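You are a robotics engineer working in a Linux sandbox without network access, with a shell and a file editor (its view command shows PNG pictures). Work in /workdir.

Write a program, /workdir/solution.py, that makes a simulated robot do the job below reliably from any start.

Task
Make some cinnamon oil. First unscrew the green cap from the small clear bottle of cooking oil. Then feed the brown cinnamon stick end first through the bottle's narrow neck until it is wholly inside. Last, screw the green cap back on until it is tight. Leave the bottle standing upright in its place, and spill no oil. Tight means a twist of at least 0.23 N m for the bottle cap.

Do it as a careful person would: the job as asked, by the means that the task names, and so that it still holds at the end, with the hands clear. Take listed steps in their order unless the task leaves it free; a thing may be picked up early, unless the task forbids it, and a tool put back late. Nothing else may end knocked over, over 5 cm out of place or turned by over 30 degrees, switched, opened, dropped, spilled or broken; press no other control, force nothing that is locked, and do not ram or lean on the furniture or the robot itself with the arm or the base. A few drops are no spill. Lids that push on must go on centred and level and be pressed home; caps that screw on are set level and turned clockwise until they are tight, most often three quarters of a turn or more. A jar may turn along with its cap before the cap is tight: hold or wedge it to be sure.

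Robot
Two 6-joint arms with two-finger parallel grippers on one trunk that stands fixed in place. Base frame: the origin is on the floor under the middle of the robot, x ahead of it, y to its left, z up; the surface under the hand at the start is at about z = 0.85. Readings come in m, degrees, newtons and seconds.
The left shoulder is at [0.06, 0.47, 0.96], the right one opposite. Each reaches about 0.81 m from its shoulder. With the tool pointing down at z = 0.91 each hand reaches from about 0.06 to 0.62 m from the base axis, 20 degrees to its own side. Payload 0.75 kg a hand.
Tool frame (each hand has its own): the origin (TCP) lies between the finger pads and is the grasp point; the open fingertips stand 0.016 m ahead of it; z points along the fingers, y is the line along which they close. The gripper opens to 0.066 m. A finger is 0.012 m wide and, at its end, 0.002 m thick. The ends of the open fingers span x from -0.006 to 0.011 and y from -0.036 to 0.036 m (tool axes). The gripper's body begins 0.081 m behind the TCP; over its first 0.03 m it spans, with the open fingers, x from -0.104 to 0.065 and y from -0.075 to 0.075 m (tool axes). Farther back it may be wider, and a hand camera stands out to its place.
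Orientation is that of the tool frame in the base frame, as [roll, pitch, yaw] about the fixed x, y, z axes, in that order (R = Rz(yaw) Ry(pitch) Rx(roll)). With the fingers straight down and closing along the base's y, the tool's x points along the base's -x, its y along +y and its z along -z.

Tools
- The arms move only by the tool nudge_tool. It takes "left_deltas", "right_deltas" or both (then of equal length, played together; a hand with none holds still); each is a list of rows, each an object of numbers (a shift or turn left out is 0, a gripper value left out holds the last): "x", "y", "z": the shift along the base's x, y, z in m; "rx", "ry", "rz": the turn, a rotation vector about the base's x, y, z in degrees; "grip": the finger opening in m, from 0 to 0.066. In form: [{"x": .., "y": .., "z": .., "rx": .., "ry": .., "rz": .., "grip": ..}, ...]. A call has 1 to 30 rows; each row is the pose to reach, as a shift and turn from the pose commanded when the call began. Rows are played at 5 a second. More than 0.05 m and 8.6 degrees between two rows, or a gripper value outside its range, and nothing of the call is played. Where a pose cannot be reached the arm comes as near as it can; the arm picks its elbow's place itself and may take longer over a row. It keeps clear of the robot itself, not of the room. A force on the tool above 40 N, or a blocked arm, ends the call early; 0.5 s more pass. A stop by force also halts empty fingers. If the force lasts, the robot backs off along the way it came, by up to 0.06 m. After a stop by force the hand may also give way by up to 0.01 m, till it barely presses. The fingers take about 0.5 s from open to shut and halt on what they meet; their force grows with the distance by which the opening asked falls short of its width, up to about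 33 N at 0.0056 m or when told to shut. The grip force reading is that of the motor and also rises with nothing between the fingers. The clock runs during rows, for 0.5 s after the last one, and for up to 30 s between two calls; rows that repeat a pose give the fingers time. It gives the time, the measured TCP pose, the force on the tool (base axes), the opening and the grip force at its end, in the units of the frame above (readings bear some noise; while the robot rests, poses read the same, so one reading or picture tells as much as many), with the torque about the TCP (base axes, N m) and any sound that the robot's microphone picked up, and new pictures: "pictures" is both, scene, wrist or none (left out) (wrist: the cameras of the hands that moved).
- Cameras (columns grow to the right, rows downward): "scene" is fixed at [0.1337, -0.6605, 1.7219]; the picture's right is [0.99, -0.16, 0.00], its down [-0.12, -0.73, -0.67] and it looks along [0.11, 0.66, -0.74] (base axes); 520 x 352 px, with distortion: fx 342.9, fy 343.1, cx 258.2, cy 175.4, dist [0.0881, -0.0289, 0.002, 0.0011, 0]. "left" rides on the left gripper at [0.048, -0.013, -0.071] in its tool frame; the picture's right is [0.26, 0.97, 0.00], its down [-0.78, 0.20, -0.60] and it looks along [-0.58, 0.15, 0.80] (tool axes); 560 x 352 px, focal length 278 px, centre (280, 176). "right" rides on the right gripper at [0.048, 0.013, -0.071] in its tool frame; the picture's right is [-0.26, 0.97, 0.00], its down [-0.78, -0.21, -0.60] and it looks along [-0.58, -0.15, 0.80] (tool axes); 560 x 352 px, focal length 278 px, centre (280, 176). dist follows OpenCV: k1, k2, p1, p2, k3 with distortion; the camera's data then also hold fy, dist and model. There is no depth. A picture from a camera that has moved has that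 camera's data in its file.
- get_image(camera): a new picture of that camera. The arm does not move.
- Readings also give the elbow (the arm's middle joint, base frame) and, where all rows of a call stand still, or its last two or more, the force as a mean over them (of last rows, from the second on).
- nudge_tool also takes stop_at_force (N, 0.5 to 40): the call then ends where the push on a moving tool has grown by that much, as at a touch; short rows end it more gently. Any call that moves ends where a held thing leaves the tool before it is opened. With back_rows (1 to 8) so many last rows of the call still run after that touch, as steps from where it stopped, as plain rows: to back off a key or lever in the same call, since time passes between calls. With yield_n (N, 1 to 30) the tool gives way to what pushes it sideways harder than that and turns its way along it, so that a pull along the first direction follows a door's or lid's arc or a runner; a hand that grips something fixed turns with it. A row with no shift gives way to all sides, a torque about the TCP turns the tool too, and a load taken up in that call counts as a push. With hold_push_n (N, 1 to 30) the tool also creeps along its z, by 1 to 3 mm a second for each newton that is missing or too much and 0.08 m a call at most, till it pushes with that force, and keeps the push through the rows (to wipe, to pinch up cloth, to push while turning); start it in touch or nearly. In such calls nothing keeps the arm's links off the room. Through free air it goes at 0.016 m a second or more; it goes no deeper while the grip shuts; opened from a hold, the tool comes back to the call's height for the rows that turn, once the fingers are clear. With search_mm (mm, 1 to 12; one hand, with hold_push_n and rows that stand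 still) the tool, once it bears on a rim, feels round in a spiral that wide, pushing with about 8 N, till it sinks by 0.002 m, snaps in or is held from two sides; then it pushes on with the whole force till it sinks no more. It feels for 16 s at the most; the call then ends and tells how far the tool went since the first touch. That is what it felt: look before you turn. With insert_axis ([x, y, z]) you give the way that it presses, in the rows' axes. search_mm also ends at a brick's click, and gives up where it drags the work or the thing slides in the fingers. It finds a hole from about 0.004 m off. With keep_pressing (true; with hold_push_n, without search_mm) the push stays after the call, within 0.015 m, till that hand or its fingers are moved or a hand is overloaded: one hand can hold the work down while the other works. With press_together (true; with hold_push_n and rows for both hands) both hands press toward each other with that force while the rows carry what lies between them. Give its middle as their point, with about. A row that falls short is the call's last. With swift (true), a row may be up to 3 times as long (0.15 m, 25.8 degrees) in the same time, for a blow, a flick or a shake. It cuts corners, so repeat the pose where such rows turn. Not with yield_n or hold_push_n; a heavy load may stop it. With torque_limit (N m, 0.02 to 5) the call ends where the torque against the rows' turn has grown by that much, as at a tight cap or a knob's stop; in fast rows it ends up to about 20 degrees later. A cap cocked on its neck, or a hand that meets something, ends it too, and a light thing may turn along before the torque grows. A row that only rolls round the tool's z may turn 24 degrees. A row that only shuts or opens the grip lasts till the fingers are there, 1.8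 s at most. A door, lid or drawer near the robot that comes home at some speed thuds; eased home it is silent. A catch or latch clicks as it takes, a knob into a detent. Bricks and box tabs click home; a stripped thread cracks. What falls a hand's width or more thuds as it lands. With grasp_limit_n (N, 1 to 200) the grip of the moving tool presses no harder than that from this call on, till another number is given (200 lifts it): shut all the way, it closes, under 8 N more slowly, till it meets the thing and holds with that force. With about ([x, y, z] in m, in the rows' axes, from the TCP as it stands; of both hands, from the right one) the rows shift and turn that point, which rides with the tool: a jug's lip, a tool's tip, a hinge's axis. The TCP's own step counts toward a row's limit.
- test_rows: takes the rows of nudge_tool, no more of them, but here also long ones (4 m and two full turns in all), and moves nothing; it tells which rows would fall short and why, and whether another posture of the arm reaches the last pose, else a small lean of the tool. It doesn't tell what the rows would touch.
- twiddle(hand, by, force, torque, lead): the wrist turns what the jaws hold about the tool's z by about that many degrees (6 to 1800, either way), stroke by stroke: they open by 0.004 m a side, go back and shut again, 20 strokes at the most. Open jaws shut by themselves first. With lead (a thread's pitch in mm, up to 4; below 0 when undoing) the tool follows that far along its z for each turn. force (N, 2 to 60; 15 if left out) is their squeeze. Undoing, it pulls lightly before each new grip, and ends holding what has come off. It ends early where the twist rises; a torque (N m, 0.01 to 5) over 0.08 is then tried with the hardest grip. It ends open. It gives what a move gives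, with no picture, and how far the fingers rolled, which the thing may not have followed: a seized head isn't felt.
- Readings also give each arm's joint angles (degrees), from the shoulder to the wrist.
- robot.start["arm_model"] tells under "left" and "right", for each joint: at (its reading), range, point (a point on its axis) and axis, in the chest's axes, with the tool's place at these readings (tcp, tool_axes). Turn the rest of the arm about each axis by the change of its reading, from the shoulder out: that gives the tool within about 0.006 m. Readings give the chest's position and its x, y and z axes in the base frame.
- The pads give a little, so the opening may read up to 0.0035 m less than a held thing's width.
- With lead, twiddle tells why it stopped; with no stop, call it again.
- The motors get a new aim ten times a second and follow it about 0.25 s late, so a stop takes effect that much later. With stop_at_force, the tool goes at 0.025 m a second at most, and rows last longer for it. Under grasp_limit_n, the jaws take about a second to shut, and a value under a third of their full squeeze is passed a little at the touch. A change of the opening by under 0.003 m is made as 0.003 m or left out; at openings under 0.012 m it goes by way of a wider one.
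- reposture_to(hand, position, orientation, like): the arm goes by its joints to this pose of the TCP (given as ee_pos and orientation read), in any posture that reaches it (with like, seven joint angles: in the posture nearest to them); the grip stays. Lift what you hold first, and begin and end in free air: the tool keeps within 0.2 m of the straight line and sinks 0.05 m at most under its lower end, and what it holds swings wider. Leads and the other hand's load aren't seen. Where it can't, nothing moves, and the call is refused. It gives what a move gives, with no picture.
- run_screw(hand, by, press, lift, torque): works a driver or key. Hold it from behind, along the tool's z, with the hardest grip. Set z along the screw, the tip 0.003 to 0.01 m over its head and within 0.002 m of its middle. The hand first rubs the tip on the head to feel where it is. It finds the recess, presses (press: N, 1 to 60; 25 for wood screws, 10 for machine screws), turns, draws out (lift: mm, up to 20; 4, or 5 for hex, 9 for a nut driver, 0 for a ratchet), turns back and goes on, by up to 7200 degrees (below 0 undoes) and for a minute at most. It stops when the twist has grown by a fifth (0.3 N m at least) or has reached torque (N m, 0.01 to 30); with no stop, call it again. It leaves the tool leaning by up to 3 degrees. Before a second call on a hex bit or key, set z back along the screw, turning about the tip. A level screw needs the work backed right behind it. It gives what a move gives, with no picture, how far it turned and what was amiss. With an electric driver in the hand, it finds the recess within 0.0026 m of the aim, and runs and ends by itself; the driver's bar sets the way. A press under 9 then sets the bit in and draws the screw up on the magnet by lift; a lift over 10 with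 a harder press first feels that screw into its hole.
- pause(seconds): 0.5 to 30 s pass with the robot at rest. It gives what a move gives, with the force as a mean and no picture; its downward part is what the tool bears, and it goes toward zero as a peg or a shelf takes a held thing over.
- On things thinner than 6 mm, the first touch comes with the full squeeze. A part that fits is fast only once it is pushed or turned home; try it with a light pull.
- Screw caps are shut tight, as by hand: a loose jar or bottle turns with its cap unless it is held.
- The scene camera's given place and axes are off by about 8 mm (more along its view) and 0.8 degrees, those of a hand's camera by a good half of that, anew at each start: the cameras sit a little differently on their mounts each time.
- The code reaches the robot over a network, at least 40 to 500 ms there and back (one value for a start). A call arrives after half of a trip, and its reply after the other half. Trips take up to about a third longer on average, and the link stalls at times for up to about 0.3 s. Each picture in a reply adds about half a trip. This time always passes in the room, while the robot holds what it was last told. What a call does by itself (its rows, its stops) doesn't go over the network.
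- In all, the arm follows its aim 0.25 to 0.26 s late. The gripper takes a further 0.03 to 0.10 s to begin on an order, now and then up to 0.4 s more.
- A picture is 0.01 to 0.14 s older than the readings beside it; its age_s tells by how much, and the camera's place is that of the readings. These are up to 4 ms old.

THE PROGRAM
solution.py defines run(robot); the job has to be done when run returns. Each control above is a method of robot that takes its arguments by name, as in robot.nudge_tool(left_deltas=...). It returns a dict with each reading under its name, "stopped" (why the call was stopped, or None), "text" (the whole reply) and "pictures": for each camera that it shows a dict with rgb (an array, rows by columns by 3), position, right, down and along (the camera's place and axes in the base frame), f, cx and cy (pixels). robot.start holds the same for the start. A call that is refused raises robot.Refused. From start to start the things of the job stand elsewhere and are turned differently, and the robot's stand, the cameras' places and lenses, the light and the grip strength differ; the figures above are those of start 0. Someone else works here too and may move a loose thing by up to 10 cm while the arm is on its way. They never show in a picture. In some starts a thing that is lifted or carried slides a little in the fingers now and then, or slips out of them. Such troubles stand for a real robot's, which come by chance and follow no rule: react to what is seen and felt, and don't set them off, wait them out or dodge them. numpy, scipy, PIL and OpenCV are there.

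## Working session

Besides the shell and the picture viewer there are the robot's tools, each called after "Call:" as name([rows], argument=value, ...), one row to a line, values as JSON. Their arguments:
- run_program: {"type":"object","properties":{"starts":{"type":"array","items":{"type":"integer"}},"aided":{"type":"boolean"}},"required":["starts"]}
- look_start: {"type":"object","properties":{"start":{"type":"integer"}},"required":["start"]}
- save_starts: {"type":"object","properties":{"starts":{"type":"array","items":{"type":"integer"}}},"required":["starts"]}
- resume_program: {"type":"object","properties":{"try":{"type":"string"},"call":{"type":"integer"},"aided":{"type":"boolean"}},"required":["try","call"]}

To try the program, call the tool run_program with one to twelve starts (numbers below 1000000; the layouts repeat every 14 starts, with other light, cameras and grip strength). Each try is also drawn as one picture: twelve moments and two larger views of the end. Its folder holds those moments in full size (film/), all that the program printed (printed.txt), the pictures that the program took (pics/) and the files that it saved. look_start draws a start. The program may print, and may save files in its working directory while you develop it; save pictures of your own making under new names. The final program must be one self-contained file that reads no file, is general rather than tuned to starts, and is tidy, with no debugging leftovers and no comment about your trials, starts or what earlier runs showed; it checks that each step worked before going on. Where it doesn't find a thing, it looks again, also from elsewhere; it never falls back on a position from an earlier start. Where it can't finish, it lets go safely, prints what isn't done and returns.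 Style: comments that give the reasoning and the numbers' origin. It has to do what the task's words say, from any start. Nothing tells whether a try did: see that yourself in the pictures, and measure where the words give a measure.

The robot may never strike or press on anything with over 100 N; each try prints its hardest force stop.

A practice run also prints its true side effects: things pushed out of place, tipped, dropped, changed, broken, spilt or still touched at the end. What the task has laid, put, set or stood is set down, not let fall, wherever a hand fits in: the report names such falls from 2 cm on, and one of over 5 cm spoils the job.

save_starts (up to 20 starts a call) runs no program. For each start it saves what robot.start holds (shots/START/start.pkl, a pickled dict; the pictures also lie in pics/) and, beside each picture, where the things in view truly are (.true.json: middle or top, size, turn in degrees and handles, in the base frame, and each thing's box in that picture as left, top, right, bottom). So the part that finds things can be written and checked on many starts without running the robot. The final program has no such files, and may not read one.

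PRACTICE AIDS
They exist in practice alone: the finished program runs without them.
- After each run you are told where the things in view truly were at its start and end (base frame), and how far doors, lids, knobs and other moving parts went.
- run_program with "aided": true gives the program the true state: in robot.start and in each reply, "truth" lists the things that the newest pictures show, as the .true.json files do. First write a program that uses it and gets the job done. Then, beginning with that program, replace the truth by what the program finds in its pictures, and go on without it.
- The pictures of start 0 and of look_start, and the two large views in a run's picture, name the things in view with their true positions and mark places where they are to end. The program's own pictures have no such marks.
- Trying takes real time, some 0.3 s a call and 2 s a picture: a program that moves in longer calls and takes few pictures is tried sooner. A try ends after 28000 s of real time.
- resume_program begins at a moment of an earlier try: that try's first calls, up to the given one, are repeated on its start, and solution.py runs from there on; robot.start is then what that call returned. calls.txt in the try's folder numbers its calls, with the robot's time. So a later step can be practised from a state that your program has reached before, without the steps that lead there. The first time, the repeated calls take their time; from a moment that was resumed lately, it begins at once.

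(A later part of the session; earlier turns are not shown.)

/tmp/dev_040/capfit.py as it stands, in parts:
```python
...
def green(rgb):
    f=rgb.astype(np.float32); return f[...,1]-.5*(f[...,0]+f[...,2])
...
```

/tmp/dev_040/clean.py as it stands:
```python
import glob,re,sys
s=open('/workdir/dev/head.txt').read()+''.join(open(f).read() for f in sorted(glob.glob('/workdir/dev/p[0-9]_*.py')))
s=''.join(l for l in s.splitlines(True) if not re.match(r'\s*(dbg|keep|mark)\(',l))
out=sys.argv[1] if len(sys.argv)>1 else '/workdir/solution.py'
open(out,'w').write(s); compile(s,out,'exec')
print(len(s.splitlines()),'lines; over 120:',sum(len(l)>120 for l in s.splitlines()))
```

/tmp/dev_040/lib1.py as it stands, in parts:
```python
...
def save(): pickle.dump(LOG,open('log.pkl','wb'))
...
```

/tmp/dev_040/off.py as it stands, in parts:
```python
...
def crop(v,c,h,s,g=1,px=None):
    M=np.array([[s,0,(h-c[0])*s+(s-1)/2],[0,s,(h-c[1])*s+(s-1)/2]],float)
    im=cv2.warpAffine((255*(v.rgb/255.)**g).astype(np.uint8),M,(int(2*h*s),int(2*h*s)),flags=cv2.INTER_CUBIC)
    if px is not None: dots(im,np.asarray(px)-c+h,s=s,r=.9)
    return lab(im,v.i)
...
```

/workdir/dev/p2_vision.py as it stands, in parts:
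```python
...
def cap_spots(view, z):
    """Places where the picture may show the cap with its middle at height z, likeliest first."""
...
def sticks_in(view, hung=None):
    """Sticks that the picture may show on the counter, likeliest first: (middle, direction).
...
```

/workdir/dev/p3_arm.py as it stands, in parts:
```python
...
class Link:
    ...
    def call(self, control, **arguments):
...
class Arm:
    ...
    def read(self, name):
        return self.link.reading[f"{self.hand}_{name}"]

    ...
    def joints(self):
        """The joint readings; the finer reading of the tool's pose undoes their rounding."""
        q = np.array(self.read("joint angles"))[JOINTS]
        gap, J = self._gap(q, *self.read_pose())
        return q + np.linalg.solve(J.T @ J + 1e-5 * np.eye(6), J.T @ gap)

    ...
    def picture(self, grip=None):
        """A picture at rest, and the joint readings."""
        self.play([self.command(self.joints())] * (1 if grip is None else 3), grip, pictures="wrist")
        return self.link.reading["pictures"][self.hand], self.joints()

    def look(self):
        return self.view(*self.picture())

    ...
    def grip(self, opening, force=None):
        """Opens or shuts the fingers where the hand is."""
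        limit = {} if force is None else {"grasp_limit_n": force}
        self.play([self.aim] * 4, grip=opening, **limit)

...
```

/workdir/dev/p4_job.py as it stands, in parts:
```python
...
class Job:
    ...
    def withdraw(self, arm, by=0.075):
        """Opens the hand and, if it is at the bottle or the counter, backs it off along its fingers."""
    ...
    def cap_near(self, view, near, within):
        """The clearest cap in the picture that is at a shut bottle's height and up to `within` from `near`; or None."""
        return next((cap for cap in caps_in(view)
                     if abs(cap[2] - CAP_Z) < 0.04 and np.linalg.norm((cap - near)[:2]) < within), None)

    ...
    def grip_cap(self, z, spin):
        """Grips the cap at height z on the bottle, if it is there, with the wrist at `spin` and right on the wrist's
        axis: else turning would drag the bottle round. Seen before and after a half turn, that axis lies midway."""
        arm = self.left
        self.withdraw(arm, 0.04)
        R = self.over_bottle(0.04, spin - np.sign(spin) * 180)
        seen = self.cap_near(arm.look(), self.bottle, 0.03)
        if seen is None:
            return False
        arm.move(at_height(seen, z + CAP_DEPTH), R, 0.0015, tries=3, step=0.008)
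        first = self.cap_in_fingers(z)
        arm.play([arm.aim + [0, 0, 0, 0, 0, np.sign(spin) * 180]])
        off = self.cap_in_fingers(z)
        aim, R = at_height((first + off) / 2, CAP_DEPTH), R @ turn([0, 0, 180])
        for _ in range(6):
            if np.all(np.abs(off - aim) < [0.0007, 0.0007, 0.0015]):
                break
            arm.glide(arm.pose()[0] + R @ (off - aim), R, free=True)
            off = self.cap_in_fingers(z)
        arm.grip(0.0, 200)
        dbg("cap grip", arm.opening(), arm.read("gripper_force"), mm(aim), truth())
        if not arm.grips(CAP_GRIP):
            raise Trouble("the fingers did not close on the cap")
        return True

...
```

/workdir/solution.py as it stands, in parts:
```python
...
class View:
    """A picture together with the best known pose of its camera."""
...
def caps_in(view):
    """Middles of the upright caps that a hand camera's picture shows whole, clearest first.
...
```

Call:
save_starts(starts=[421,422,423,424,425,426,427,428,429,430,431,432,433,434,435,436,437,438,439,440])

```text
shots/421: start.pkl, pics/000_scene.true.json, pics/000_right.true.json, pics/000_left.true.json
shots/422: start.pkl, pics/000_scene.true.json, pics/000_right.true.json, pics/000_left.true.json
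shots/423: start.pkl, pics/000_scene.true.json, pics/000_right.true.json, pics/000_left.true.json
shots/424: start.pkl, pics/000_scene.true.json, pics/000_right.true.json, pics/000_left.true.json
shots/425: start.pkl, pics/000_scene.true.json, pics/000_right.true.json, pics/000_left.true.json
shots/426: start.pkl, pics/000_scene.true.json, pics/000_right.true.json, pics/000_left.true.json
shots/427: start.pkl, pics/000_scene.true.json, pics/000_right.true.json, pics/000_left.true.json
shots/428: start.pkl, pics/000_scene.true.json, pics/000_right.true.json, pics/000_left.true.json
shots/429: start.pkl, pics/000_scene.true.json, pics/000_right.true.json, pics/000_left.true.json
shots/430: start.pkl, pics/000_scene.true.json, pics/000_right.true.json, pics/000_left.true.json
shots/431: start.pkl, pics/000_scene.true.json, pics/000_right.true.json, pics/000_left.true.json
shots/432: start.pkl, pics/000_scene.true.json, pics/000_right.true.json, pics/000_left.true.json
shots/433: start.pkl, pics/000_scene.true.json, pics/000_right.true.json, pics/000_left.true.json
shots/434: start.pkl, pics/000_scene.true.json, pics/000_right.true.json, pics/000_left.true.json
shots/435: start.pkl, pics/000_scene.true.json, pics/000_right.true.json, pics/000_left.true.json
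shots/436: start.pkl, pics/000_scene.true.json, pics/000_right.true.json, pics/000_left.true.json
shots/437: start.pkl, pics/000_scene.true.json, pics/000_right.true.json, pics/000_left.true.json
shots/438: start.pkl, pics/000_scene.true.json, pics/000_right.true.json, pics/000_left.true.json
shots/439: start.pkl, pics/000_scene.true.json, pics/000_right.true.json, pics/000_left.true.json
shots/440: start.pkl, pics/000_scene.true.json, pics/000_right.true.json, pics/000_left.true.json
```

Call:
save_starts(starts=[441,442,443,444,445,446,447,448,449,450,451,452,453,454,455,456,457,458,459,460])

```text
shots/441: start.pkl, pics/000_scene.true.json, pics/000_right.true.json, pics/000_left.true.json
shots/442: start.pkl, pics/000_scene.true.json, pics/000_right.true.json, pics/000_left.true.json
shots/443: start.pkl, pics/000_scene.true.json, pics/000_right.true.json, pics/000_left.true.json
shots/444: start.pkl, pics/000_scene.true.json, pics/000_right.true.json, pics/000_left.true.json
shots/445: start.pkl, pics/000_scene.true.json, pics/000_right.true.json, pics/000_left.true.json
shots/446: start.pkl, pics/000_scene.true.json, pics/000_right.true.json, pics/000_left.true.json
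shots/447: start.pkl, pics/000_scene.true.json, pics/000_right.true.json, pics/000_left.true.json
shots/448: start.pkl, pics/000_scene.true.json, pics/000_right.true.json, pics/000_left.true.json
shots/449: start.pkl, pics/000_scene.true.json, pics/000_right.true.json, pics/000_left.true.json
shots/450: start.pkl, pics/000_scene.true.json, pics/000_right.true.json, pics/000_left.true.json
shots/451: start.pkl, pics/000_scene.true.json, pics/000_right.true.json, pics/000_left.true.json
shots/452: start.pkl, pics/000_scene.true.json, pics/000_right.true.json, pics/000_left.true.json
shots/453: start.pkl, pics/000_scene.true.json, pics/000_right.true.json, pics/000_left.true.json
shots/454: start.pkl, pics/000_scene.true.json, pics/000_right.true.json, pics/000_left.true.json
shots/455: start.pkl, pics/000_scene.true.json, pics/000_right.true.json, pics/000_left.true.json
shots/456: start.pkl, pics/000_scene.true.json, pics/000_right.true.json, pics/000_left.true.json
shots/457: start.pkl, pics/000_scene.true.json, pics/000_right.true.json, pics/000_left.true.json
shots/458: start.pkl, pics/000_scene.true.json, pics/000_right.true.json, pics/000_left.true.json
shots/459: start.pkl, pics/000_scene.true.json, pics/000_right.true.json, pics/000_left.true.json
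shots/460: start.pkl, pics/000_scene.true.json, pics/000_right.true.json, pics/000_left.true.json
```

```bash
cd /workdir; cat > dev/tails.py <<'E'
import glob,os,sys,json,cv2
import numpy as np
from PIL import Image
def stats(rgb):
    x=rgb.reshape(-1,3).astype(float); x=x[(x.min(1)>15)&(x.max(1)<240)]
    g=rgb.astype(np.float32).mean(2)
    hp=np.abs(g-cv2.GaussianBlur(g,(0,0),1.2))
    def gr(s):
        b=cv2.GaussianBlur(g,(0,0),s); return np.percentile(np.hypot(cv2.Sobel(b,5,1,0),cv2.Sobel(b,5,0,1)),99.5)
    return [*np.median(np.log(x[:,[0,2]]/x[:,1:2]),0), np.median(rgb[...,1]), np.percentile(g,5), np.percentile(hp,30), gr(0.4)/gr(2.5)]
seen={}
for d in glob.glob('shots/*')+glob.glob('runs/*_start*'):
    s=int(d.split('start')[-1].split('/')[-1])
    if s in seen or not os.path.exists(d+'/pics/000_left.png') or not os.path.exists(d+'/pics/000_scene.png'): continue
    seen[s]=[stats(np.array(Image.open(f'{d}/pics/000_{c}.png').convert('RGB'))) for c in ('left','right','scene')]
print(len(seen))
for k,c in enumerate(('left','right','scene')):
    A=np.array([[s,*v[k]] for s,v in seen.items()])
    A=np.column_stack([A,-(A[:,1]+A[:,2])/2])
    print(c)
    for j,n in enumerate(('R/G','B/G','lum','black','noise','sharp','green'),1):
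        o=np.argsort(A[:,j]); f=lambda I:' '.join('%d:%.3g'%(A[i,0],A[i,j]) for i in I)
        print('  ',n,'med %.3g'%np.median(A[:,j]),'|',f(o[:4]),'|',f(o[-4:]))
E
python3 dev/tails.py
```

```text
394
left
   R/G med 0.0278 | 0:-0.0677 243:-0.0595 447:-0.0583 17:-0.0556 | 2004:0.113 28:0.115 78:0.116 24:0.137
   B/G med -0.0488 | 28:-0.133 244:-0.13 123456:-0.129 70:-0.129 | 276:0.032 25:0.0325 76:0.0348 1123:0.0364
   lum med 101 | 439:74 315:75 1123:78 400:78 | 273:134 276:134 81:138 252:141
   black med 26 | 376:16 439:16.3 400:16.7 343:17 | 25:37 328:37 252:38 273:39
   noise med 0.495 | 3001:0.285 435:0.291 226:0.292 16:0.292 | 719:0.925 339:0.927 3017:0.948 10:0.954
   sharp med 2.55 | 357:1.93 2014:1.95 338:1.95 3032:1.96 | 400:3.23 3020:3.24 2007:3.26 299:3.32
   green med 0.0105 | 24:-0.027 16:-0.0199 3037:-0.0154 3002:-0.0154 | 3020:0.0418 281:0.0444 244:0.0447 2005:0.0527
right
   R/G med 0.0376 | 71:-0.109 335:-0.109 278:-0.0896 77:-0.0879 | 3036:0.14 443:0.159 376:0.208 2015:0.358
   B/G med -0.0516 | 2015:-0.251 237:-0.163 256:-0.156 376:-0.151 | 3011:0.0357 71:0.0417 89:0.0465 54:0.0493
   lum med 95 | 3006:58 227:65 248:67 35:71 | 20:123 517:126 5:131 3020:137
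   black med 25 | 3006:11 227:13.7 35:14.7 248:15.3 | 252:34.7 3020:35.7 5:38.3 517:39
   noise med 0.508 | 0:0.287 225:0.289 421:0.292 3007:0.296 | 450:0.96 64:0.972 422:0.993 3017:1.02
   sharp med 2.76 | 345:1.95 205:2.02 23:2.04 290:2.06 | 3008:3.45 1:3.46 71:3.46 78:3.46
   green med 0.00551 | 2015:-0.0533 69:-0.0329 25:-0.032 376:-0.0283 | 278:0.0448 256:0.0469 77:0.0487 335:0.0605
scene
   R/G med 0.0198 | 326:-0.145 212:-0.0723 25:-0.0625 257:-0.0621 | 250:0.0988 37:0.105 355:0.119 395:0.135
   B/G med -0.0518 | 237:-0.156 123456:-0.152 395:-0.148 37:-0.139 | 76:0.0392 3000:0.0441 3001:0.0445 25:0.0597
   lum med 120 | 343:77 261:79 232:84 3001:84 | 77:193 206:194 64:194 457:205
   black med 33 | 209:20 366:20.3 324:20.7 349:21 | 275:54.3 448:56.3 241:59.3 365:62
   noise med 0.569 | 262:0.294 326:0.3 376:0.301 455:0.302 | 38:1.03 202:1.04 277:1.06 437:1.07
   sharp med 3.01 | 261:2.38 232:2.47 386:2.47 217:2.52 | 55:3.42 351:3.42 207:3.48 3026:3.55
   green med 0.0165 | 3001:-0.0222 255:-0.0135 394:-0.0135 90:-0.0134 | 287:0.0487 384:0.049 256:0.0515 326:0.0727
```

```bash
cd /workdir; python3 - <<'E'
from PIL import Image, ImageDraw
import glob,os,json,sys
import numpy as np
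sys.path.insert(0,'.')
import solution as S
def load(p):
    j=json.load(open(p[:-4]+'.json')); j['rgb']=np.array(Image.open(p).convert('RGB')); return j
def after_watch(d):
    ps=sorted(glob.glob(d+'/pics/*.png'))
    last=max(k for k,p in enumerate(ps) if p.endswith('_left.png') and abs(json.load(open(p[:-4]+'.json'))['right'][2])>0.7)
    return ps[last+1:]
ps=after_watch('runs/047_start2009')
print([ (os.path.basename(p)[:5], round(load(p)['position'][2],3)) for p in ps[:22]])
k=[i for i,p in enumerate(ps) if i>3 and p.endswith('_right.png')][0]
sel=ps[k-2:k+2]
for p in sel: print(p,[c.round(3) for c in S.caps_in(S.View(load(p)))])
qs=[p for p in sorted(glob.glob('runs/047_start2013/pics/*_right.png')) if abs(load(p)['position'][2]-0.895)<0.025]
print([(os.path.basename(p)[:3],np.round(load(p)['position'][:2],2).tolist()) for p in qs])
W,H=400,252
M=Image.new('RGB',(1600,H+4*150))
for i,p in enumerate(sel):
    im=Image.open(p).convert('RGB').resize((W,H)); ImageDraw.Draw(im).text((4,4),os.path.basename(p),fill=(255,255,0)); M.paste(im,(i*W,0))
for i,p in enumerate(qs[:32]):
    im=Image.open(p).convert('RGB').crop((130,0,430,225)).rotate(180).resize((200,150)); ImageDraw.Draw(im).text((4,4),os.path.basename(p)[:3],fill=(255,255,0)); M.paste(im,((i%8)*200,H+(i//8)*150))
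M.save('/tmp/m.png')
E
```

```text
[('153_r', 0.899), ('154_r', 0.899), ('156_l', 1.161), ('159_l', 1.129), ('161_l', 1.126), ('163_l', 1.126), ('165_l', 1.117), ('170_l', 1.15), ('172_r', 0.899), ('176_r', 0.899), ('179_r', 0.9), ('180_r', 0.9), ('187_l', 1.134), ('191_l', 1.103), ('193_l', 1.109), ('196_l', 1.107), ('198_l', 1.105), ('233_r', 0.9), ('236_r', 0.895), ('240_r', 0.91), ('243_r', 0.912), ('245_r', 0.911)]
runs/047_start2009/pics/165_left.png [array([0.318, 0.125, 1.039]), array([0.318, 0.125, 1.039])]
runs/047_start2009/pics/170_left.png [array([0.347, 0.138, 1.03 ]), array([0.347, 0.138, 1.03 ]), array([0.347, 0.138, 1.03 ])]
runs/047_start2009/pics/172_right.png [array([0.372, 0.123, 1.023]), array([0.372, 0.123, 1.023]), array([0.372, 0.123, 1.023])]
runs/047_start2009/pics/176_right.png [array([0.372, 0.125, 1.025]), array([0.372, 0.125, 1.025]), array([0.372, 0.125, 1.025])]
[('023', [0.37, -0.07]), ('029', [0.41, -0.02]), ('033', [0.41, -0.02]), ('035', [0.38, -0.0]), ('038', [0.36, 0.01]), ('041', [0.33, 0.03]), ('044', [0.31, 0.04]), ('047', [0.29, 0.06]), ('061', [0.26, -0.0]), ('079', [0.26, 0.0]), ('111', [0.26, 0.0]), ('174', [0.26, 0.0]), ('175', [0.26, 0.0]), ('198', [0.26, 0.0]), ('201', [0.26, -0.0]), ('251', [0.26, -0.0]), ('255', [0.29, 0.05]), ('258', [0.29, 0.05]), ('260', [0.32, 0.04]), ('264', [0.32, 0.04]), ('268', [0.29, -0.02]), ('270', [0.28, -0.03]), ('274', [0.31, 0.03]), ('277', [0.31, 0.03]), ('279', [0.33, 0.02]), ('281', [0.36, 0.01]), ('283', [0.38, -0.01]), ('285', [0.41, -0.02]), ('297', [0.37, -0.07])]
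```

View /tmp/m.png

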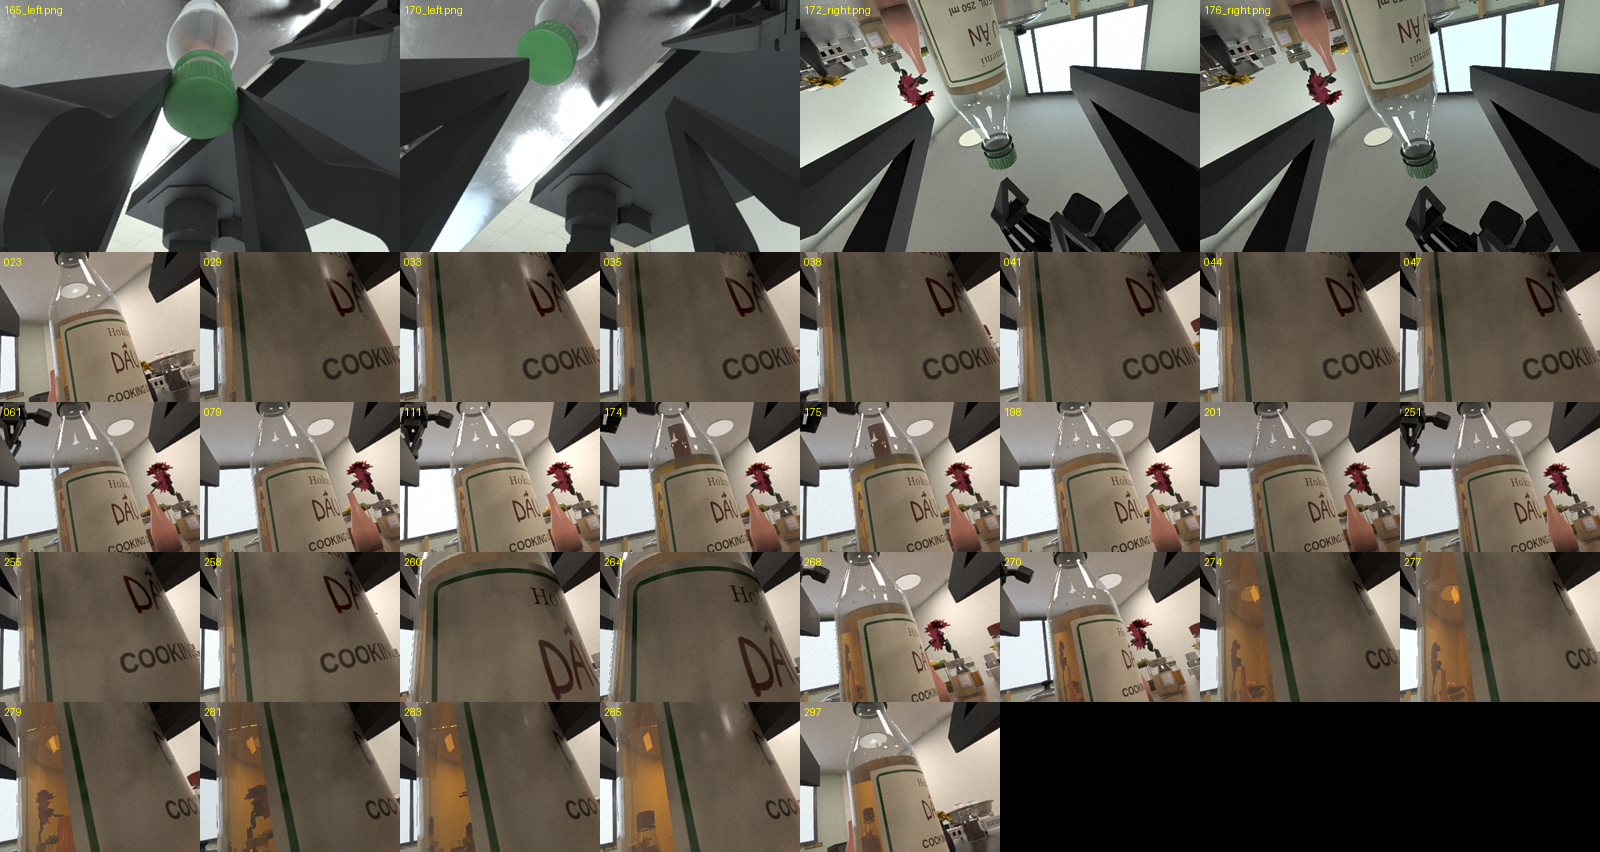

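```bash
cd /workdir; awk '$1>=128 && $1<=152 {printf "%s:%s%s ", $1,$2,($4=="nudge_tool"?"":"*"$4)}' runs/047_start2009/calls.txt; echo; ls runs/047_start2009/pics | grep png | tr '\n' ' ' | cut -c 560-1100; cat > solution.py <<'E'
import numpy as np
from scipy.spatial.transform import Rotation
def run(robot):
    r=robot.start
    ax=-Rotation.from_euler('xyz',r['left_orientation'],degrees=True).as_matrix()[:,2]
    back=-Rotation.from_euler('xyz',r['right_orientation'],degrees=True).as_matrix()[:,2]
    robot.nudge_tool(right_deltas=[dict(grip=0.066)]*4)
    robot.nudge_tool(right_deltas=[dict(zip('xyz',map(float,back*0.01*i))) for i in range(1,9)])
    robot.nudge_tool(left_deltas=[dict(zip(('rx','ry','rz'),map(float,-ax*4*i))) for i in range(1,16)])
    robot.nudge_tool(left_deltas=[dict(grip=0.066)]*4)
    robot.nudge_tool(left_deltas=[dict(z=0.01*i) for i in range(1,9)])
E
```

```text
128:221.6 129:222.4 130:224.0 131:224.8 132:226.5 133:227.2 134:229.5 135:230.3 136:232.4 137:233.9 138:236.1 139:236.9 140:238.6 141:239.4 142:241.2 143:242.8 144:244.3 145:245.1 146:246.7 147:247.5 148:248.5 149:251.9 150:253.5 151:255.1 152:256.7 
133_left.png 136_left.png 138_left.png 145_left.png 153_right.png 154_right.png 156_left.png 159_left.png 161_left.png 163_left.png 165_left.png 170_left.png 172_right.png 176_right.png 179_right.png 180_right.png 187_left.png 191_left.png 193_left.png 196_left.png 198_left.png 233_right.png 236_right.png 240_right.png 243_right.png 245_right.png 258_right.png 263_right.png 266_right.png 270_right.png 283_right.png 286_right.png 288_right.png 291_right.png 298_right.png 302_right.png 304_right.png 307_right.png 313_right.png 317_right.
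```

Call:
resume_program(try="040_start102", call=155)

```text
start 102: the program ran to its end; ended at 306 s after 5 calls; force stops 0; side effects: none; picture: runs/062_start102/film.png
truly, at the start (base frame, m): cooking oil bottle middle [0.336, 0.114, 0.939], turned 50.0 degrees; cinnamon stick middle [0.466, -0.178, 0.856], turned 178.0 degrees; saucepan lid middle [0.55, 0.617, 0.965], turned 90.0 degrees; bottle cap middle [0.336, 0.114, 1.023], turned 50.0 degrees; saucepan middle [0.55, 0.7, 0.899], turned 90.0 degrees; teaspoon middle [0.59, -0.64, 0.857], turned 90.0 degrees
truly, at the end (base frame, m): cooking oil bottle middle [0.327, 0.116, 0.939], turned -12.0 degrees; bottle cap middle [0.327, 0.116, 1.024], turned 59.0 degrees; bottle cap middle [0.56, 0.08, 0.961], turned 0.0 degrees; chilli sauce bottle middle [0.56, 0.08, 0.908], turned 0.0 degrees; dahlia middle [0.71, 0.288, 0.952], turned -1.0 degrees
```

```bash
cd /workdir; cp /tmp/solution_v2.py solution.py
```

```text
(no output)
```

```bash
cd /workdir; cat > solution.py <<'E'
def run(robot):
    r=robot.start
    print(r['t'],r['left_ee_pos'],r['left_force'],r['left_gripper_width'],r['right_ee_pos'])
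    for t in r.get('truth',[]):
        if 'cooking' in t['name'] or (t['name']=='bottle cap' and t['centre'][2]>1): print(t['name'],t['centre'],t['tilt'])
    r=robot.get_image(camera='left')
    for t in r.get('truth',[]):
        if 'cooking' in t['name'] or (t['name']=='bottle cap' and t['centre'][2]>1): print(t['name'],t['centre'],t['tilt'])
E
```

```text
(no output)
```

Call:
resume_program(try="047_start2009", call=141, aided=true)

```text
start 2009: the program ran to its end; ended at 240 s after 1 calls; force stops 0; side effects: oil was pushed out of place; picture: runs/063_start2009/film.png
truly, at the start (base frame, m): cooking oil bottle middle [0.37, -0.008, 0.939], turned -98.0 degrees; cinnamon stick middle [0.464, -0.282, 0.856], turned -11.0 degrees; saucepan lid middle [0.5, 0.667, 0.965], turned 90.0 degrees; teaspoon middle [0.54, -0.59, 0.857], turned 90.0 degrees; saucepan middle [0.5, 0.75, 0.899], turned 90.0 degrees; dahlia middle [0.66, 0.338, 0.952], turned -1.0 degrees; bud vase middle [0.633, 0.35, 0.917], turned 0.0 degrees
truly, at the end (base frame, m): cooking oil bottle middle [0.348, 0.147, 0.939], turned -88.0 degrees; bottle cap middle [0.348, 0.147, 1.027], turned -117.0 degrees; bottle cap middle [0.691, 0.057, 0.961], turned 0.0 degrees; chilli sauce bottle middle [0.691, 0.057, 0.908], turned 0.0 degrees; dahlia middle [0.66, 0.338, 0.952], turned -1.0 degrees; bud vase middle [0.633, 0.35, 0.917], turned 0.0 degrees; ceramic pot middle [0.703, -0.065, 0.902], turned 80.0 degrees
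239.4 [0.3161, 0.1306, 1.0796] [0.3, -1.6, -0.7] 0.0657 [0.3098, 0.0606, 0.9407]
cooking oil bottle [0.348, 0.147, 0.939] 0
bottle cap [0.348, 0.147, 1.027] 0
cooking oil bottle [0.348, 0.147, 0.939] 0
bottle cap [0.348, 0.147, 1.027] 0
```

Call:
resume_program(try="047_start2009", call=142, aided=true)

```text
start 2009: the program ran to its end; ended at 241 s after 1 calls; force stops 0; side effects: oil was pushed out of place; picture: runs/064_start2009/film.png
truly, at the start (base frame, m): cooking oil bottle middle [0.37, -0.008, 0.939], turned -98.0 degrees; cinnamon stick middle [0.464, -0.282, 0.856], turned -11.0 degrees; saucepan lid middle [0.5, 0.667, 0.965], turned 90.0 degrees; teaspoon middle [0.54, -0.59, 0.857], turned 90.0 degrees; saucepan middle [0.5, 0.75, 0.899], turned 90.0 degrees; dahlia middle [0.66, 0.338, 0.952], turned -1.0 degrees; bud vase middle [0.633, 0.35, 0.917], turned 0.0 degrees
truly, at the end (base frame, m): cooking oil bottle middle [0.348, 0.147, 0.939], turned -88.0 degrees; bottle cap middle [0.348, 0.147, 1.027], turned -117.0 degrees; bottle cap middle [0.691, 0.057, 0.961], turned 0.0 degrees; chilli sauce bottle middle [0.691, 0.057, 0.908], turned 0.0 degrees; ceramic pot middle [0.703, -0.065, 0.902], turned 80.0 degrees; dahlia middle [0.66, 0.338, 0.952], turned -1.0 degrees; bud vase middle [0.633, 0.35, 0.917], turned 0.0 degrees
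241.2 [0.3161, 0.1306, 1.0797] [0.4, -1.7, -0.5] 0.0657 [0.3319, 0.0665, 0.9397]
cooking oil bottle [0.348, 0.147, 0.939] 0
bottle cap [0.348, 0.147, 1.027] 0
cooking oil bottle [0.348, 0.147, 0.939] 0
bottle cap [0.348, 0.147, 1.027] 0
```

Call:
resume_program(try="047_start2009", call=143, aided=true)

```text
start 2009: the program ran to its end; ended at 243 s after 1 calls; force stops 0; side effects: oil was pushed out of place; picture: runs/065_start2009/film.png
truly, at the start (base frame, m): cooking oil bottle middle [0.37, -0.008, 0.939], turned -98.0 degrees; cinnamon stick middle [0.464, -0.282, 0.856], turned -11.0 degrees; saucepan lid middle [0.5, 0.667, 0.965], turned 90.0 degrees; teaspoon middle [0.54, -0.59, 0.857], turned 90.0 degrees; saucepan middle [0.5, 0.75, 0.899], turned 90.0 degrees; dahlia middle [0.66, 0.338, 0.952], turned -1.0 degrees; bud vase middle [0.633, 0.35, 0.917], turned 0.0 degrees
truly, at the end (base frame, m): cooking oil bottle middle [0.348, 0.147, 0.939], turned -88.0 degrees; bottle cap middle [0.348, 0.147, 1.027], turned -117.0 degrees; bottle cap middle [0.691, 0.057, 0.961], turned 0.0 degrees; chilli sauce bottle middle [0.691, 0.057, 0.908], turned 0.0 degrees; ceramic pot middle [0.703, -0.065, 0.902], turned 80.0 degrees; dahlia middle [0.66, 0.338, 0.952], turned -1.0 degrees; bud vase middle [0.633, 0.35, 0.917], turned 0.0 degrees
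242.8 [0.3162, 0.1307, 1.0798] [0.5, -1.8, -0.5] 0.0657 [0.3338, 0.0672, 0.9432]
cooking oil bottle [0.348, 0.147, 0.939] 0
bottle cap [0.348, 0.147, 1.027] 0
cooking oil bottle [0.348, 0.147, 0.939] 0
bottle cap [0.348, 0.147, 1.027] 0
```

```bash
cd /workdir; cp /tmp/solution_v2.py solution.py
```

```text
(no output)
```

```bash
cd /workdir; cat > solution.py <<'E'
def run(robot):
    r=robot.start
    print(r['t'],r['left_ee_pos'],r['left_orientation'],r['left_force'],r['left_gripper_width'])
    for k in range(2):
        r=robot.get_image(camera='left')
        print([(t['centre'],t['tilt']) for t in r.get('truth',[]) if 'cooking' in t['name'] or (t['name']=='bottle cap' and t['centre'][2]>1)])
E
```

```text
(no output)
```

Call:
resume_program(try="047_start2009", call=135, aided=true)

```text
start 2009: the program ran to its end; ended at 231 s after 2 calls; force stops 0; side effects: oil/cap is still touched; picture: runs/066_start2009/film.png
truly, at the start (base frame, m): cooking oil bottle middle [0.37, -0.008, 0.939], turned -98.0 degrees; cinnamon stick middle [0.464, -0.282, 0.856], turned -11.0 degrees; saucepan lid middle [0.5, 0.667, 0.965], turned 90.0 degrees; teaspoon middle [0.54, -0.59, 0.857], turned 90.0 degrees; saucepan middle [0.5, 0.75, 0.899], turned 90.0 degrees; dahlia middle [0.66, 0.338, 0.952], turned -1.0 degrees; bud vase middle [0.633, 0.35, 0.917], turned 0.0 degrees
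truly, at the end (base frame, m): cooking oil bottle middle [0.318, 0.132, 0.939], turned -86.0 degrees; cinnamon stick middle [0.32, 0.136, 0.943], turned 53.0 degrees; bottle cap middle [0.318, 0.133, 1.033], turned -116.0 degrees; bottle cap middle [0.691, 0.057, 0.961], turned 0.0 degrees; chilli sauce bottle middle [0.691, 0.057, 0.908], turned 0.0 degrees; bud vase middle [0.633, 0.35, 0.917], turned 0.0 degrees; dahlia middle [0.66, 0.338, 0.952], turned -1.0 degrees; ceramic pot middle [0.703, -0.065, 0.902], turned 80.0 degrees
230.3 [0.315, 0.1307, 1.0458] [177.5, -1.1, -63.7] [0.2, -0.6, -1.0] 0.0297
[([0.318, 0.132, 0.939], 0), ([0.318, 0.133, 1.033], 2)]
[([0.318, 0.132, 0.939], 0), ([0.318, 0.133, 1.033], 2)]
```

Call:
resume_program(try="047_start2009", call=136, aided=true)

```text
start 2009: the program ran to its end; ended at 233 s after 2 calls; force stops 0; side effects: oil/cap is still touched; picture: runs/067_start2009/film.png
truly, at the start (base frame, m): cooking oil bottle middle [0.37, -0.008, 0.939], turned -98.0 degrees; cinnamon stick middle [0.464, -0.282, 0.856], turned -11.0 degrees; saucepan lid middle [0.5, 0.667, 0.965], turned 90.0 degrees; teaspoon middle [0.54, -0.59, 0.857], turned 90.0 degrees; saucepan middle [0.5, 0.75, 0.899], turned 90.0 degrees; dahlia middle [0.66, 0.338, 0.952], turned -1.0 degrees; bud vase middle [0.633, 0.35, 0.917], turned 0.0 degrees
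truly, at the end (base frame, m): cooking oil bottle middle [0.319, 0.13, 0.939], turned -86.0 degrees; bottle cap middle [0.318, 0.132, 1.027], turned -116.0 degrees; bottle cap middle [0.691, 0.057, 0.961], turned 0.0 degrees; chilli sauce bottle middle [0.691, 0.057, 0.908], turned 0.0 degrees; bud vase middle [0.633, 0.35, 0.917], turned 0.0 degrees; dahlia middle [0.66, 0.338, 0.952], turned -1.0 degrees; ceramic pot middle [0.703, -0.065, 0.902], turned 80.0 degrees
232.4 [0.3151, 0.1302, 1.0399] [177.6, -1.2, -63.7] [1.0, -2.8, 1.7] 0.0297
[([0.319, 0.13, 0.939], 1), ([0.318, 0.132, 1.027], 2)]
[([0.319, 0.13, 0.939], 1), ([0.318, 0.132, 1.027], 2)]
```

Call:
resume_program(try="047_start2009", call=137, aided=true)

```text
start 2009: the program ran to its end; ended at 234 s after 2 calls; force stops 0; side effects: oil was pushed out of place; oil/cap is still touched; picture: runs/068_start2009/film.png
truly, at the start (base frame, m): cooking oil bottle middle [0.37, -0.008, 0.939], turned -98.0 degrees; cinnamon stick middle [0.464, -0.282, 0.856], turned -11.0 degrees; saucepan lid middle [0.5, 0.667, 0.965], turned 90.0 degrees; teaspoon middle [0.54, -0.59, 0.857], turned 90.0 degrees; saucepan middle [0.5, 0.75, 0.899], turned 90.0 degrees; dahlia middle [0.66, 0.338, 0.952], turned -1.0 degrees; bud vase middle [0.633, 0.35, 0.917], turned 0.0 degrees
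truly, at the end (base frame, m): cooking oil bottle middle [0.336, 0.141, 0.939], turned -87.0 degrees; bottle cap middle [0.334, 0.14, 1.027], turned -116.0 degrees; bottle cap middle [0.691, 0.057, 0.961], turned 0.0 degrees; chilli sauce bottle middle [0.691, 0.057, 0.908], turned 0.0 degrees; bud vase middle [0.633, 0.35, 0.917], turned 0.0 degrees; dahlia middle [0.66, 0.338, 0.952], turned -1.0 degrees; ceramic pot middle [0.703, -0.065, 0.902], turned 80.0 degrees
233.9 [0.3155, 0.1304, 1.0398] [177.7, -1.2, -63.6] [4.1, -6.0, 3.9] 0.066
[([0.336, 0.141, 0.939], 2), ([0.334, 0.14, 1.027], 2)]
[([0.336, 0.141, 0.939], 2), ([0.334, 0.14, 1.027], 2)]
```

```bash
cd /workdir; cp /tmp/solution_v2.py solution.py
```

```text
(no output)
```

```bash
cd /workdir; cat > solution.py <<'E'
def run(robot):
    def show(tag,r):
        print(tag,r['t'],r['left_force'],r['left_gripper_width'],[(t['centre'],t['tilt']) for t in r.get('truth',[]) if 'cooking' in t['name'] or 'cinn' in t['name'] or (t['name']=='bottle cap' and t['centre'][2]>1)])
    for k in range(4):
        show('held',robot.nudge_tool(left_deltas=[{}]*5,pictures='wrist'))
    for g in (0.036,0.042,0.05,0.066,0.066):
        show('open',robot.nudge_tool(left_deltas=[dict(grip=g)]*3,pictures='wrist'))
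    for k in range(3):
        show('up',robot.nudge_tool(left_deltas=[dict(z=0.015)]*3,pictures='wrist'))
E
```

```text
(no output)
```

Call:
resume_program(try="047_start2009", call=136, aided=true)

```text
start 2009: the program ran to its end; ended at 249 s after 12 calls; force stops 0; side effects: none; picture: runs/069_start2009/film.png
truly, at the start (base frame, m): cooking oil bottle middle [0.37, -0.008, 0.939], turned -98.0 degrees; cinnamon stick middle [0.464, -0.282, 0.856], turned -11.0 degrees; saucepan lid middle [0.5, 0.667, 0.965], turned 90.0 degrees; teaspoon middle [0.54, -0.59, 0.857], turned 90.0 degrees; saucepan middle [0.5, 0.75, 0.899], turned 90.0 degrees; dahlia middle [0.66, 0.338, 0.952], turned -1.0 degrees; bud vase middle [0.633, 0.35, 0.917], turned 0.0 degrees
truly, at the end (base frame, m): cooking oil bottle middle [0.325, 0.132, 0.939], turned -88.0 degrees; bottle cap middle [0.325, 0.132, 1.027], turned -117.0 degrees; bottle cap middle [0.691, 0.057, 0.961], turned 0.0 degrees; chilli sauce bottle middle [0.691, 0.057, 0.908], turned 0.0 degrees; dahlia middle [0.66, 0.338, 0.952], turned -1.0 degrees; bud vase middle [0.633, 0.35, 0.917], turned 0.0 degrees; ceramic pot middle [0.703, -0.065, 0.902], turned 80.0 degrees
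held 233.9 [0.9, -2.0, 2.1] 0.0297 [([0.319, 0.13, 0.939], 1), ([0.315, 0.129, 0.897], 108), ([0.318, 0.132, 1.027], 1)]
held 235.5 [1.0, -1.6, 0.7] 0.0297 [([0.319, 0.131, 0.939], 1), ([0.315, 0.129, 0.897], 108), ([0.318, 0.132, 1.027], 1)]
held 237.1 [0.1, -1.4, 0.8] 0.0297 [([0.319, 0.131, 0.939], 1), ([0.315, 0.129, 0.897], 108), ([0.318, 0.132, 1.027], 1)]
held 238.7 [1.5, -2.0, 1.1] 0.0297 [([0.319, 0.131, 0.939], 1), ([0.315, 0.129, 0.897], 108), ([0.318, 0.132, 1.027], 1)]
open 240.2 [4.8, -5.4, 3.9] 0.036 [([0.323, 0.132, 0.939], 1), ([0.319, 0.131, 0.896], 109), ([0.321, 0.133, 1.027], 1)]
open 241.6 [4.6, -5.3, 3.5] 0.042 [([0.325, 0.132, 0.939], 0), ([0.32, 0.131, 0.896], 108), ([0.324, 0.132, 1.027], 0)]
open 242.8 [-0.4, 2.2, -2.2] 0.0498 [([0.325, 0.132, 0.939], 0), ([0.32, 0.131, 0.896], 108), ([0.325, 0.132, 1.027], 0)]
open 244.2 [3.5, -4.5, 3.4] 0.066 [([0.325, 0.132, 0.939], 0), ([0.32, 0.131, 0.896], 108), ([0.325, 0.132, 1.027], 0)]
open 245.4 [3.3, -5.4, 2.8] 0.066 [([0.325, 0.132, 0.939], 0), ([0.32, 0.131, 0.896], 108), ([0.325, 0.132, 1.027], 0)]
up 246.6 [-6.2, 8.6, -9.2] 0.066 [([0.325, 0.132, 0.939], 0), ([0.32, 0.131, 0.896], 108), ([0.325, 0.132, 1.027], 0)]
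up 247.8 [-8.8, 9.9, -9.9] 0.066 [([0.325, 0.132, 0.939], 0), ([0.32, 0.131, 0.896], 108), ([0.325, 0.132, 1.027], 0)]
up 249.0 [-11.3, 13.5, -9.7] 0.066 [([0.325, 0.132, 0.939], 0), ([0.32, 0.131, 0.896], 108), ([0.325, 0.132, 1.027], 0)]
```

```bash
cd /workdir; cp /tmp/solution_v2.py solution.py; grep -n "class Link" -A 28 dev/p3_arm.py; grep -n 'start\["pictures"\]\|\.start\b' dev/p*.py; grep -n "^class View" -B 4 dev/p*.py
```

```text
12:class Link:
13-    """The robot, and its newest readings."""
14-
15-    def __init__(self, robot):
16-        self.robot, self.reading, self.arms = robot, robot.start, []
17-
18-    def call(self, control, **arguments):
19-        try:
20-            reply = getattr(self.robot, control)(**arguments)
21-        except self.robot.Refused as refusal:
22-            raise Refusal(f"the robot refused {control}: {refusal}") from None
23-        if "left_ee_pos" in reply:
24-            self.reading = reply
25-        if reply["stopped"]:
26-            for arm in self.arms:
27-                arm.aim = arm.joints()      # a stop makes the measured poses the commanded ones
28-            raise Trouble(reply["stopped"])
29-        return reply
30-
31-    def scene(self):
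32-        return View(self.call("get_image", camera="scene")["pictures"]["scene"])
33-
34-
35-class Arm:
36-    """One arm. All poses are true ones, as far as the calibration knows them: the
37-    joints' zeros are off by up to 4 degrees, which is most of the readings' error."""
38-
39-    def __init__(self, link, hand):
40-        self.link, self.hand = link, hand
dev/p3_arm.py:16:        self.robot, self.reading, self.arms = robot, robot.start, []
dev/p3_arm.py:42:        start = link.robot.start
dev/p3_arm.py:56:        picture = View(start["pictures"][hand])
dev/p4_job.py:50:        self.first_scene = View(robot.start["pictures"]["scene"])
dev/p2_vision.py-1-
dev/p2_vision.py-2-# ---------------------------------------------------------------- pictures
dev/p2_vision.py-3-
dev/p2_vision.py:4:class View:
```

```bash
cd /workdir; cat > solution.py <<'E'
def run(robot):
    def show(tag,r):
        print(tag,r['t'],r['left_gripper_width'],[(t['centre'],t['tilt']) for t in r.get('truth',[]) if 'cooking' in t['name']])
    for g in (0.04,0.066):
        show('open',robot.nudge_tool(left_deltas=[dict(grip=g)]*4,pictures='wrist'))
    show('up',robot.nudge_tool(left_deltas=[dict(z=0.012*i) for i in (1,2,3,4,4,4)],pictures='wrist'))
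E
```

```text
(no output)
```

Call:
resume_program(try="047_start2009", call=136, aided=true)

```text
start 2009: the program ran to its end; ended at 237 s after 3 calls; force stops 0; side effects: none; picture: runs/070_start2009/film.png
truly, at the start (base frame, m): cooking oil bottle middle [0.37, -0.008, 0.939], turned -98.0 degrees; cinnamon stick middle [0.464, -0.282, 0.856], turned -11.0 degrees; saucepan lid middle [0.5, 0.667, 0.965], turned 90.0 degrees; teaspoon middle [0.54, -0.59, 0.857], turned 90.0 degrees; saucepan middle [0.5, 0.75, 0.899], turned 90.0 degrees; dahlia middle [0.66, 0.338, 0.952], turned -1.0 degrees; bud vase middle [0.633, 0.35, 0.917], turned 0.0 degrees
truly, at the end (base frame, m): cooking oil bottle middle [0.326, 0.134, 0.939], turned -85.0 degrees; bottle cap middle [0.326, 0.134, 1.027], turned -114.0 degrees; bottle cap middle [0.691, 0.057, 0.961], turned 0.0 degrees; chilli sauce bottle middle [0.691, 0.057, 0.908], turned 0.0 degrees; dahlia middle [0.66, 0.338, 0.952], turned -1.0 degrees; bud vase middle [0.633, 0.35, 0.917], turned 0.0 degrees; ceramic pot middle [0.703, -0.065, 0.902], turned 80.0 degrees
open 233.9 0.0399 [([0.324, 0.134, 0.939], 1)]
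open 235.5 0.066 [([0.326, 0.134, 0.939], 0)]
up 237.3 0.066 [([0.326, 0.134, 0.939], 0)]
```

```bash
cd /workdir; cp /tmp/solution_v2.py solution.py; cat > /tmp/wb.py <<'E'
import glob,os,sys,json
import numpy as np
from PIL import Image
def cast(rgb):
    x=rgb.reshape(-1,3)[::3].astype(float); x=x[(x.min(1)>15)&(x.max(1)<240)]
    return np.median(np.log(x[:,[0,2]]/x[:,1:2]),0)
for d in sorted(glob.glob('runs/047_*'))[:8]:
    out=[d[9:]]
    for c,box in (('left',(slice(150,200),slice(5,50))),('right',(slice(150,200),slice(510,555)))):
        ims=[np.array(Image.open(p).convert('RGB')) for p in sorted(glob.glob(d+f'/pics/*_{c}.png'))]
        M=np.array([cast(i) for i in ims]); F=np.array([i[box].reshape(-1,3).mean(0) for i in ims]); F=np.log(F[:,[0,2]]/F[:,1:2])
        out.append(f'{c}: first {M[0].round(2)} all {np.median(M,0).round(2)}±{M.std(0).round(2)} finger {np.median(F,0).round(2)}±{F.std(0).round(2)}')
    print(*out)
E
python3 /tmp/wb.py
```

```text
start2002 left: first [ 0.02 -0.03] all [ 0.01 -0.03]±[0.01 0.01] finger [ 0.01 -0.03]±[0.02 0.01] right: first [-0.02 -0.02] all [-0.04 -0.04]±[0.01 0.01] finger [-0.05 -0.01]±[0.05 0.02]
start2003 left: first [ 0.05 -0.08] all [ 0.05 -0.08]±[0.01 0.01] finger [ 0.04 -0.09]±[0.01 0.01] right: first [ 0.08 -0.08] all [ 0.07 -0.1 ]±[0.01 0.01] finger [ 0.06 -0.06]±[0.03 0.03]
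start2004 left: first [ 0.11 -0.12] all [ 0.11 -0.12]±[0.01 0.01] finger [ 0.1  -0.13]±[0.03 0.04] right: first [ 0.09 -0.11] all [ 0.07 -0.11]±[0.01 0.01] finger [ 0.06 -0.09]±[0.03 0.02]
start2005 left: first [ 0.   -0.11] all [ 0.   -0.11]±[0.   0.01] finger [-0.01 -0.11]±[0.01 0.01] right: first [ 0.07 -0.12] all [ 0.05 -0.13]±[0.01 0.01] finger [ 0.04 -0.11]±[0.03 0.03]
start2006 left: first [-0.04  0.02] all [-0.05  0.02]±[0.01 0.01] finger [-0.06  0.02]±[0.02 0.01] right: first [-0.04  0.03] all [-0.06  0.01]±[0.01 0.01] finger [-0.08  0.05]±[0.01 0.01]
start2007 left: first [-0.04  0.02] all [-0.05  0.03]±[0.01 0.01] finger [-0.06  0.03]±[0.01 0.01] right: first [0. 0.] all [-0.01 -0.02]±[0.01 0.01] finger [-0.03  0.  ]±[0.02 0.03]
start2008 left: first [ 0.09 -0.07] all [ 0.08 -0.07]±[0.01 0.01] finger [ 0.09 -0.07]±[0.02 0.01] right: first [ 0.08 -0.07] all [ 0.06 -0.08]±[0.01 0.01] finger [ 0.05 -0.06]±[0.03 0.02]
start2009 left: first [-0.03 -0.01] all [-0.04 -0.01]±[0.01 0.01] finger [-0.05 -0.01]±[0.01 0.01] right: first [ 0.   -0.04] all [-0.02 -0.06]±[0.01 0.01] finger [-0.03 -0.03]±[0.02 0.01]
```

```bash
cd /workdir; python3 - <<'E'
def sub(p,a,b):
    s=open(p).read(); assert s.count(a)==1,(p,a,s.count(a)); open(p,'w').write(s.replace(a,b))
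sub('dev/p2_vision.py','''class View:
''','''def colour_gains(rgb):
    """The gains that undo a camera's colour cast. Steel, walls and robot are grey and fill most of a picture,
    so its median tint is that cast. All colour figures below hold for the room's slightly warm light,
    in which grey has 3 % more red and 5 % less blue than green."""
    pixels = np.asarray(rgb, float).reshape(-1, 3)
    pixels = pixels[(pixels.min(1) > 15) & (pixels.max(1) < 240)]       # neither lost in the grain nor burnt out
    return np.array([1.03, 1.0, 0.95]) / np.median(pixels / pixels[:, 1:2], axis=0)


class View:
''')
sub('dev/p3_arm.py','''        self.robot, self.reading, self.arms = robot, robot.start, []
''','''        self.robot, self.reading, self.arms = robot, robot.start, []
        self.gains = {camera: colour_gains(picture["rgb"]) for camera, picture in robot.start["pictures"].items()}
''')
sub('dev/p3_arm.py','''    def scene(self):
        return View(self.call("get_image", camera="scene")["pictures"]["scene"])
''','''    def balanced(self, reply, camera):
        """The reply's picture from that camera, rid of its cast. The common ceiling keeps burnt-out spots white."""
        picture, gains = reply["pictures"][camera], self.gains[camera]
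        return {**picture, "rgb": np.minimum(picture["rgb"] * gains, 255 * gains.min())}

    def scene(self):
        return View(self.balanced(self.call("get_image", camera="scene"), "scene"))
''')
sub('dev/p3_arm.py','''self.link.reading["pictures"][self.hand], self.joints()''','''self.link.balanced(self.link.reading, self.hand), self.joints()''')
sub('dev/p4_job.py','''View(robot.start["pictures"]["scene"])''','''View(self.link.balanced(robot.start, "scene"))''')
sub('dev/p4_job.py','''                    self.withdraw(arm, 0.04)
                    self.shut = self.cap_near(arm.look(), self.bottle, 0.02) is not None
''','''                    arm.grip(0.04)      # a little at first: the free bottle may follow a finger as it opens
                    self.withdraw(arm, 0.04)
                    self.shut = self.cap_near(arm.look(), self.bottle, 0.1) is not None
''')
E
python3 dev/clean.py /tmp/solution_v3.py; cp /tmp/solution_v3.py solution.py
cat > /tmp/wb2.py <<'E'
import glob,os,sys,json
import numpy as np
from PIL import Image
sys.path.insert(0,'/workdir')
import solution as S
def load(p,g=None):
    j=json.load(open(p[:-4]+'.json')); j['rgb']=np.array(Image.open(p).convert('RGB'))
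    if g is not None: j['rgb']=np.minimum(j['rgb']*g,255*g.min())
    return j
d='runs/048_start2015/pics/'
g=S.colour_gains(load(d+'000_right.png')['rgb']); print(g)
ims=[]
for n in ('008','011','013','016','018','021','024','029'):
    pic=load(d+n+'_right.png',g); print(n,[c.round(3).tolist() for c in S.caps_in(S.View(pic))][:2]); ims.append(pic['rgb'].astype(np.uint8))
Image.fromarray(np.vstack([np.hstack(ims[:4]),np.hstack(ims[4:])])).resize((1400,440)).save('/tmp/m.png')
# scene finders on every saved start, with and without the balance
import pickle
res={0:[0,0,0],1:[0,0,0]}; miss={0:[],1:[]}
for s in glob.glob('shots/*'):
    T=json.load(open(s+'/pics/000_scene.true.json')); T=T['things'] if isinstance(T,dict) and 'things' in T else T
    b=[t for t in T if 'cooking' in t['name']]; c=[t for t in T if 'cinn' in t['name']]
    key=lambda t:np.array(t.get('centre',t.get('middle')))
    for k in (0,1):
        p=s+'/pics/000_scene.png'; v=S.View(load(p,S.colour_gains(load(p)['rgb']) if k else None))
        ok1=bool(b) and any(np.linalg.norm((x-key(b[0]))[:2])<0.07 for x in S.cap_spots(v,S.CAP_Z)[:1])
        ok2=bool(c) and any(np.linalg.norm((x[0]-key(c[0]))[:2])<0.07 for x in S.sticks_in(v)[:2])
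        res[k][0]+=1; res[k][1]+=bool(b) and not ok1; res[k][2]+=bool(c) and not ok2
        if b and not ok1: miss[k].append('b'+s[6:])
        if c and not ok2: miss[k].append('s'+s[6:])
print(res); print(miss)
E
python3 /tmp/wb2.py
```

```text
1589 lines; over 120: 0
[0.7201626  1.         1.22142857]
008 [[0.452, 0.073, 1.034], [0.452, 0.073, 1.034]]
011 [[0.447, 0.067, 1.027], [0.447, 0.067, 1.027]]
013 [[0.445, 0.077, 1.032], [0.445, 0.077, 1.032]]
016 [[0.43, 0.179, 1.057], [0.43, 0.179, 1.057]]
018 [[0.43, 0.073, 1.046], [0.43, 0.073, 1.046]]
021 [[0.416, 0.082, 1.041], [0.416, 0.082, 1.041]]
024 [[0.451, 0.073, 1.035], [0.451, 0.073, 1.035]]
029 [[0.452, 0.074, 1.035], [0.452, 0.074, 1.035]]
{0: [300, 0, 5], 1: [300, 0, 1]}
{0: ['s388', 's3024', 's267', 's273', 's259'], 1: ['s388']}
```

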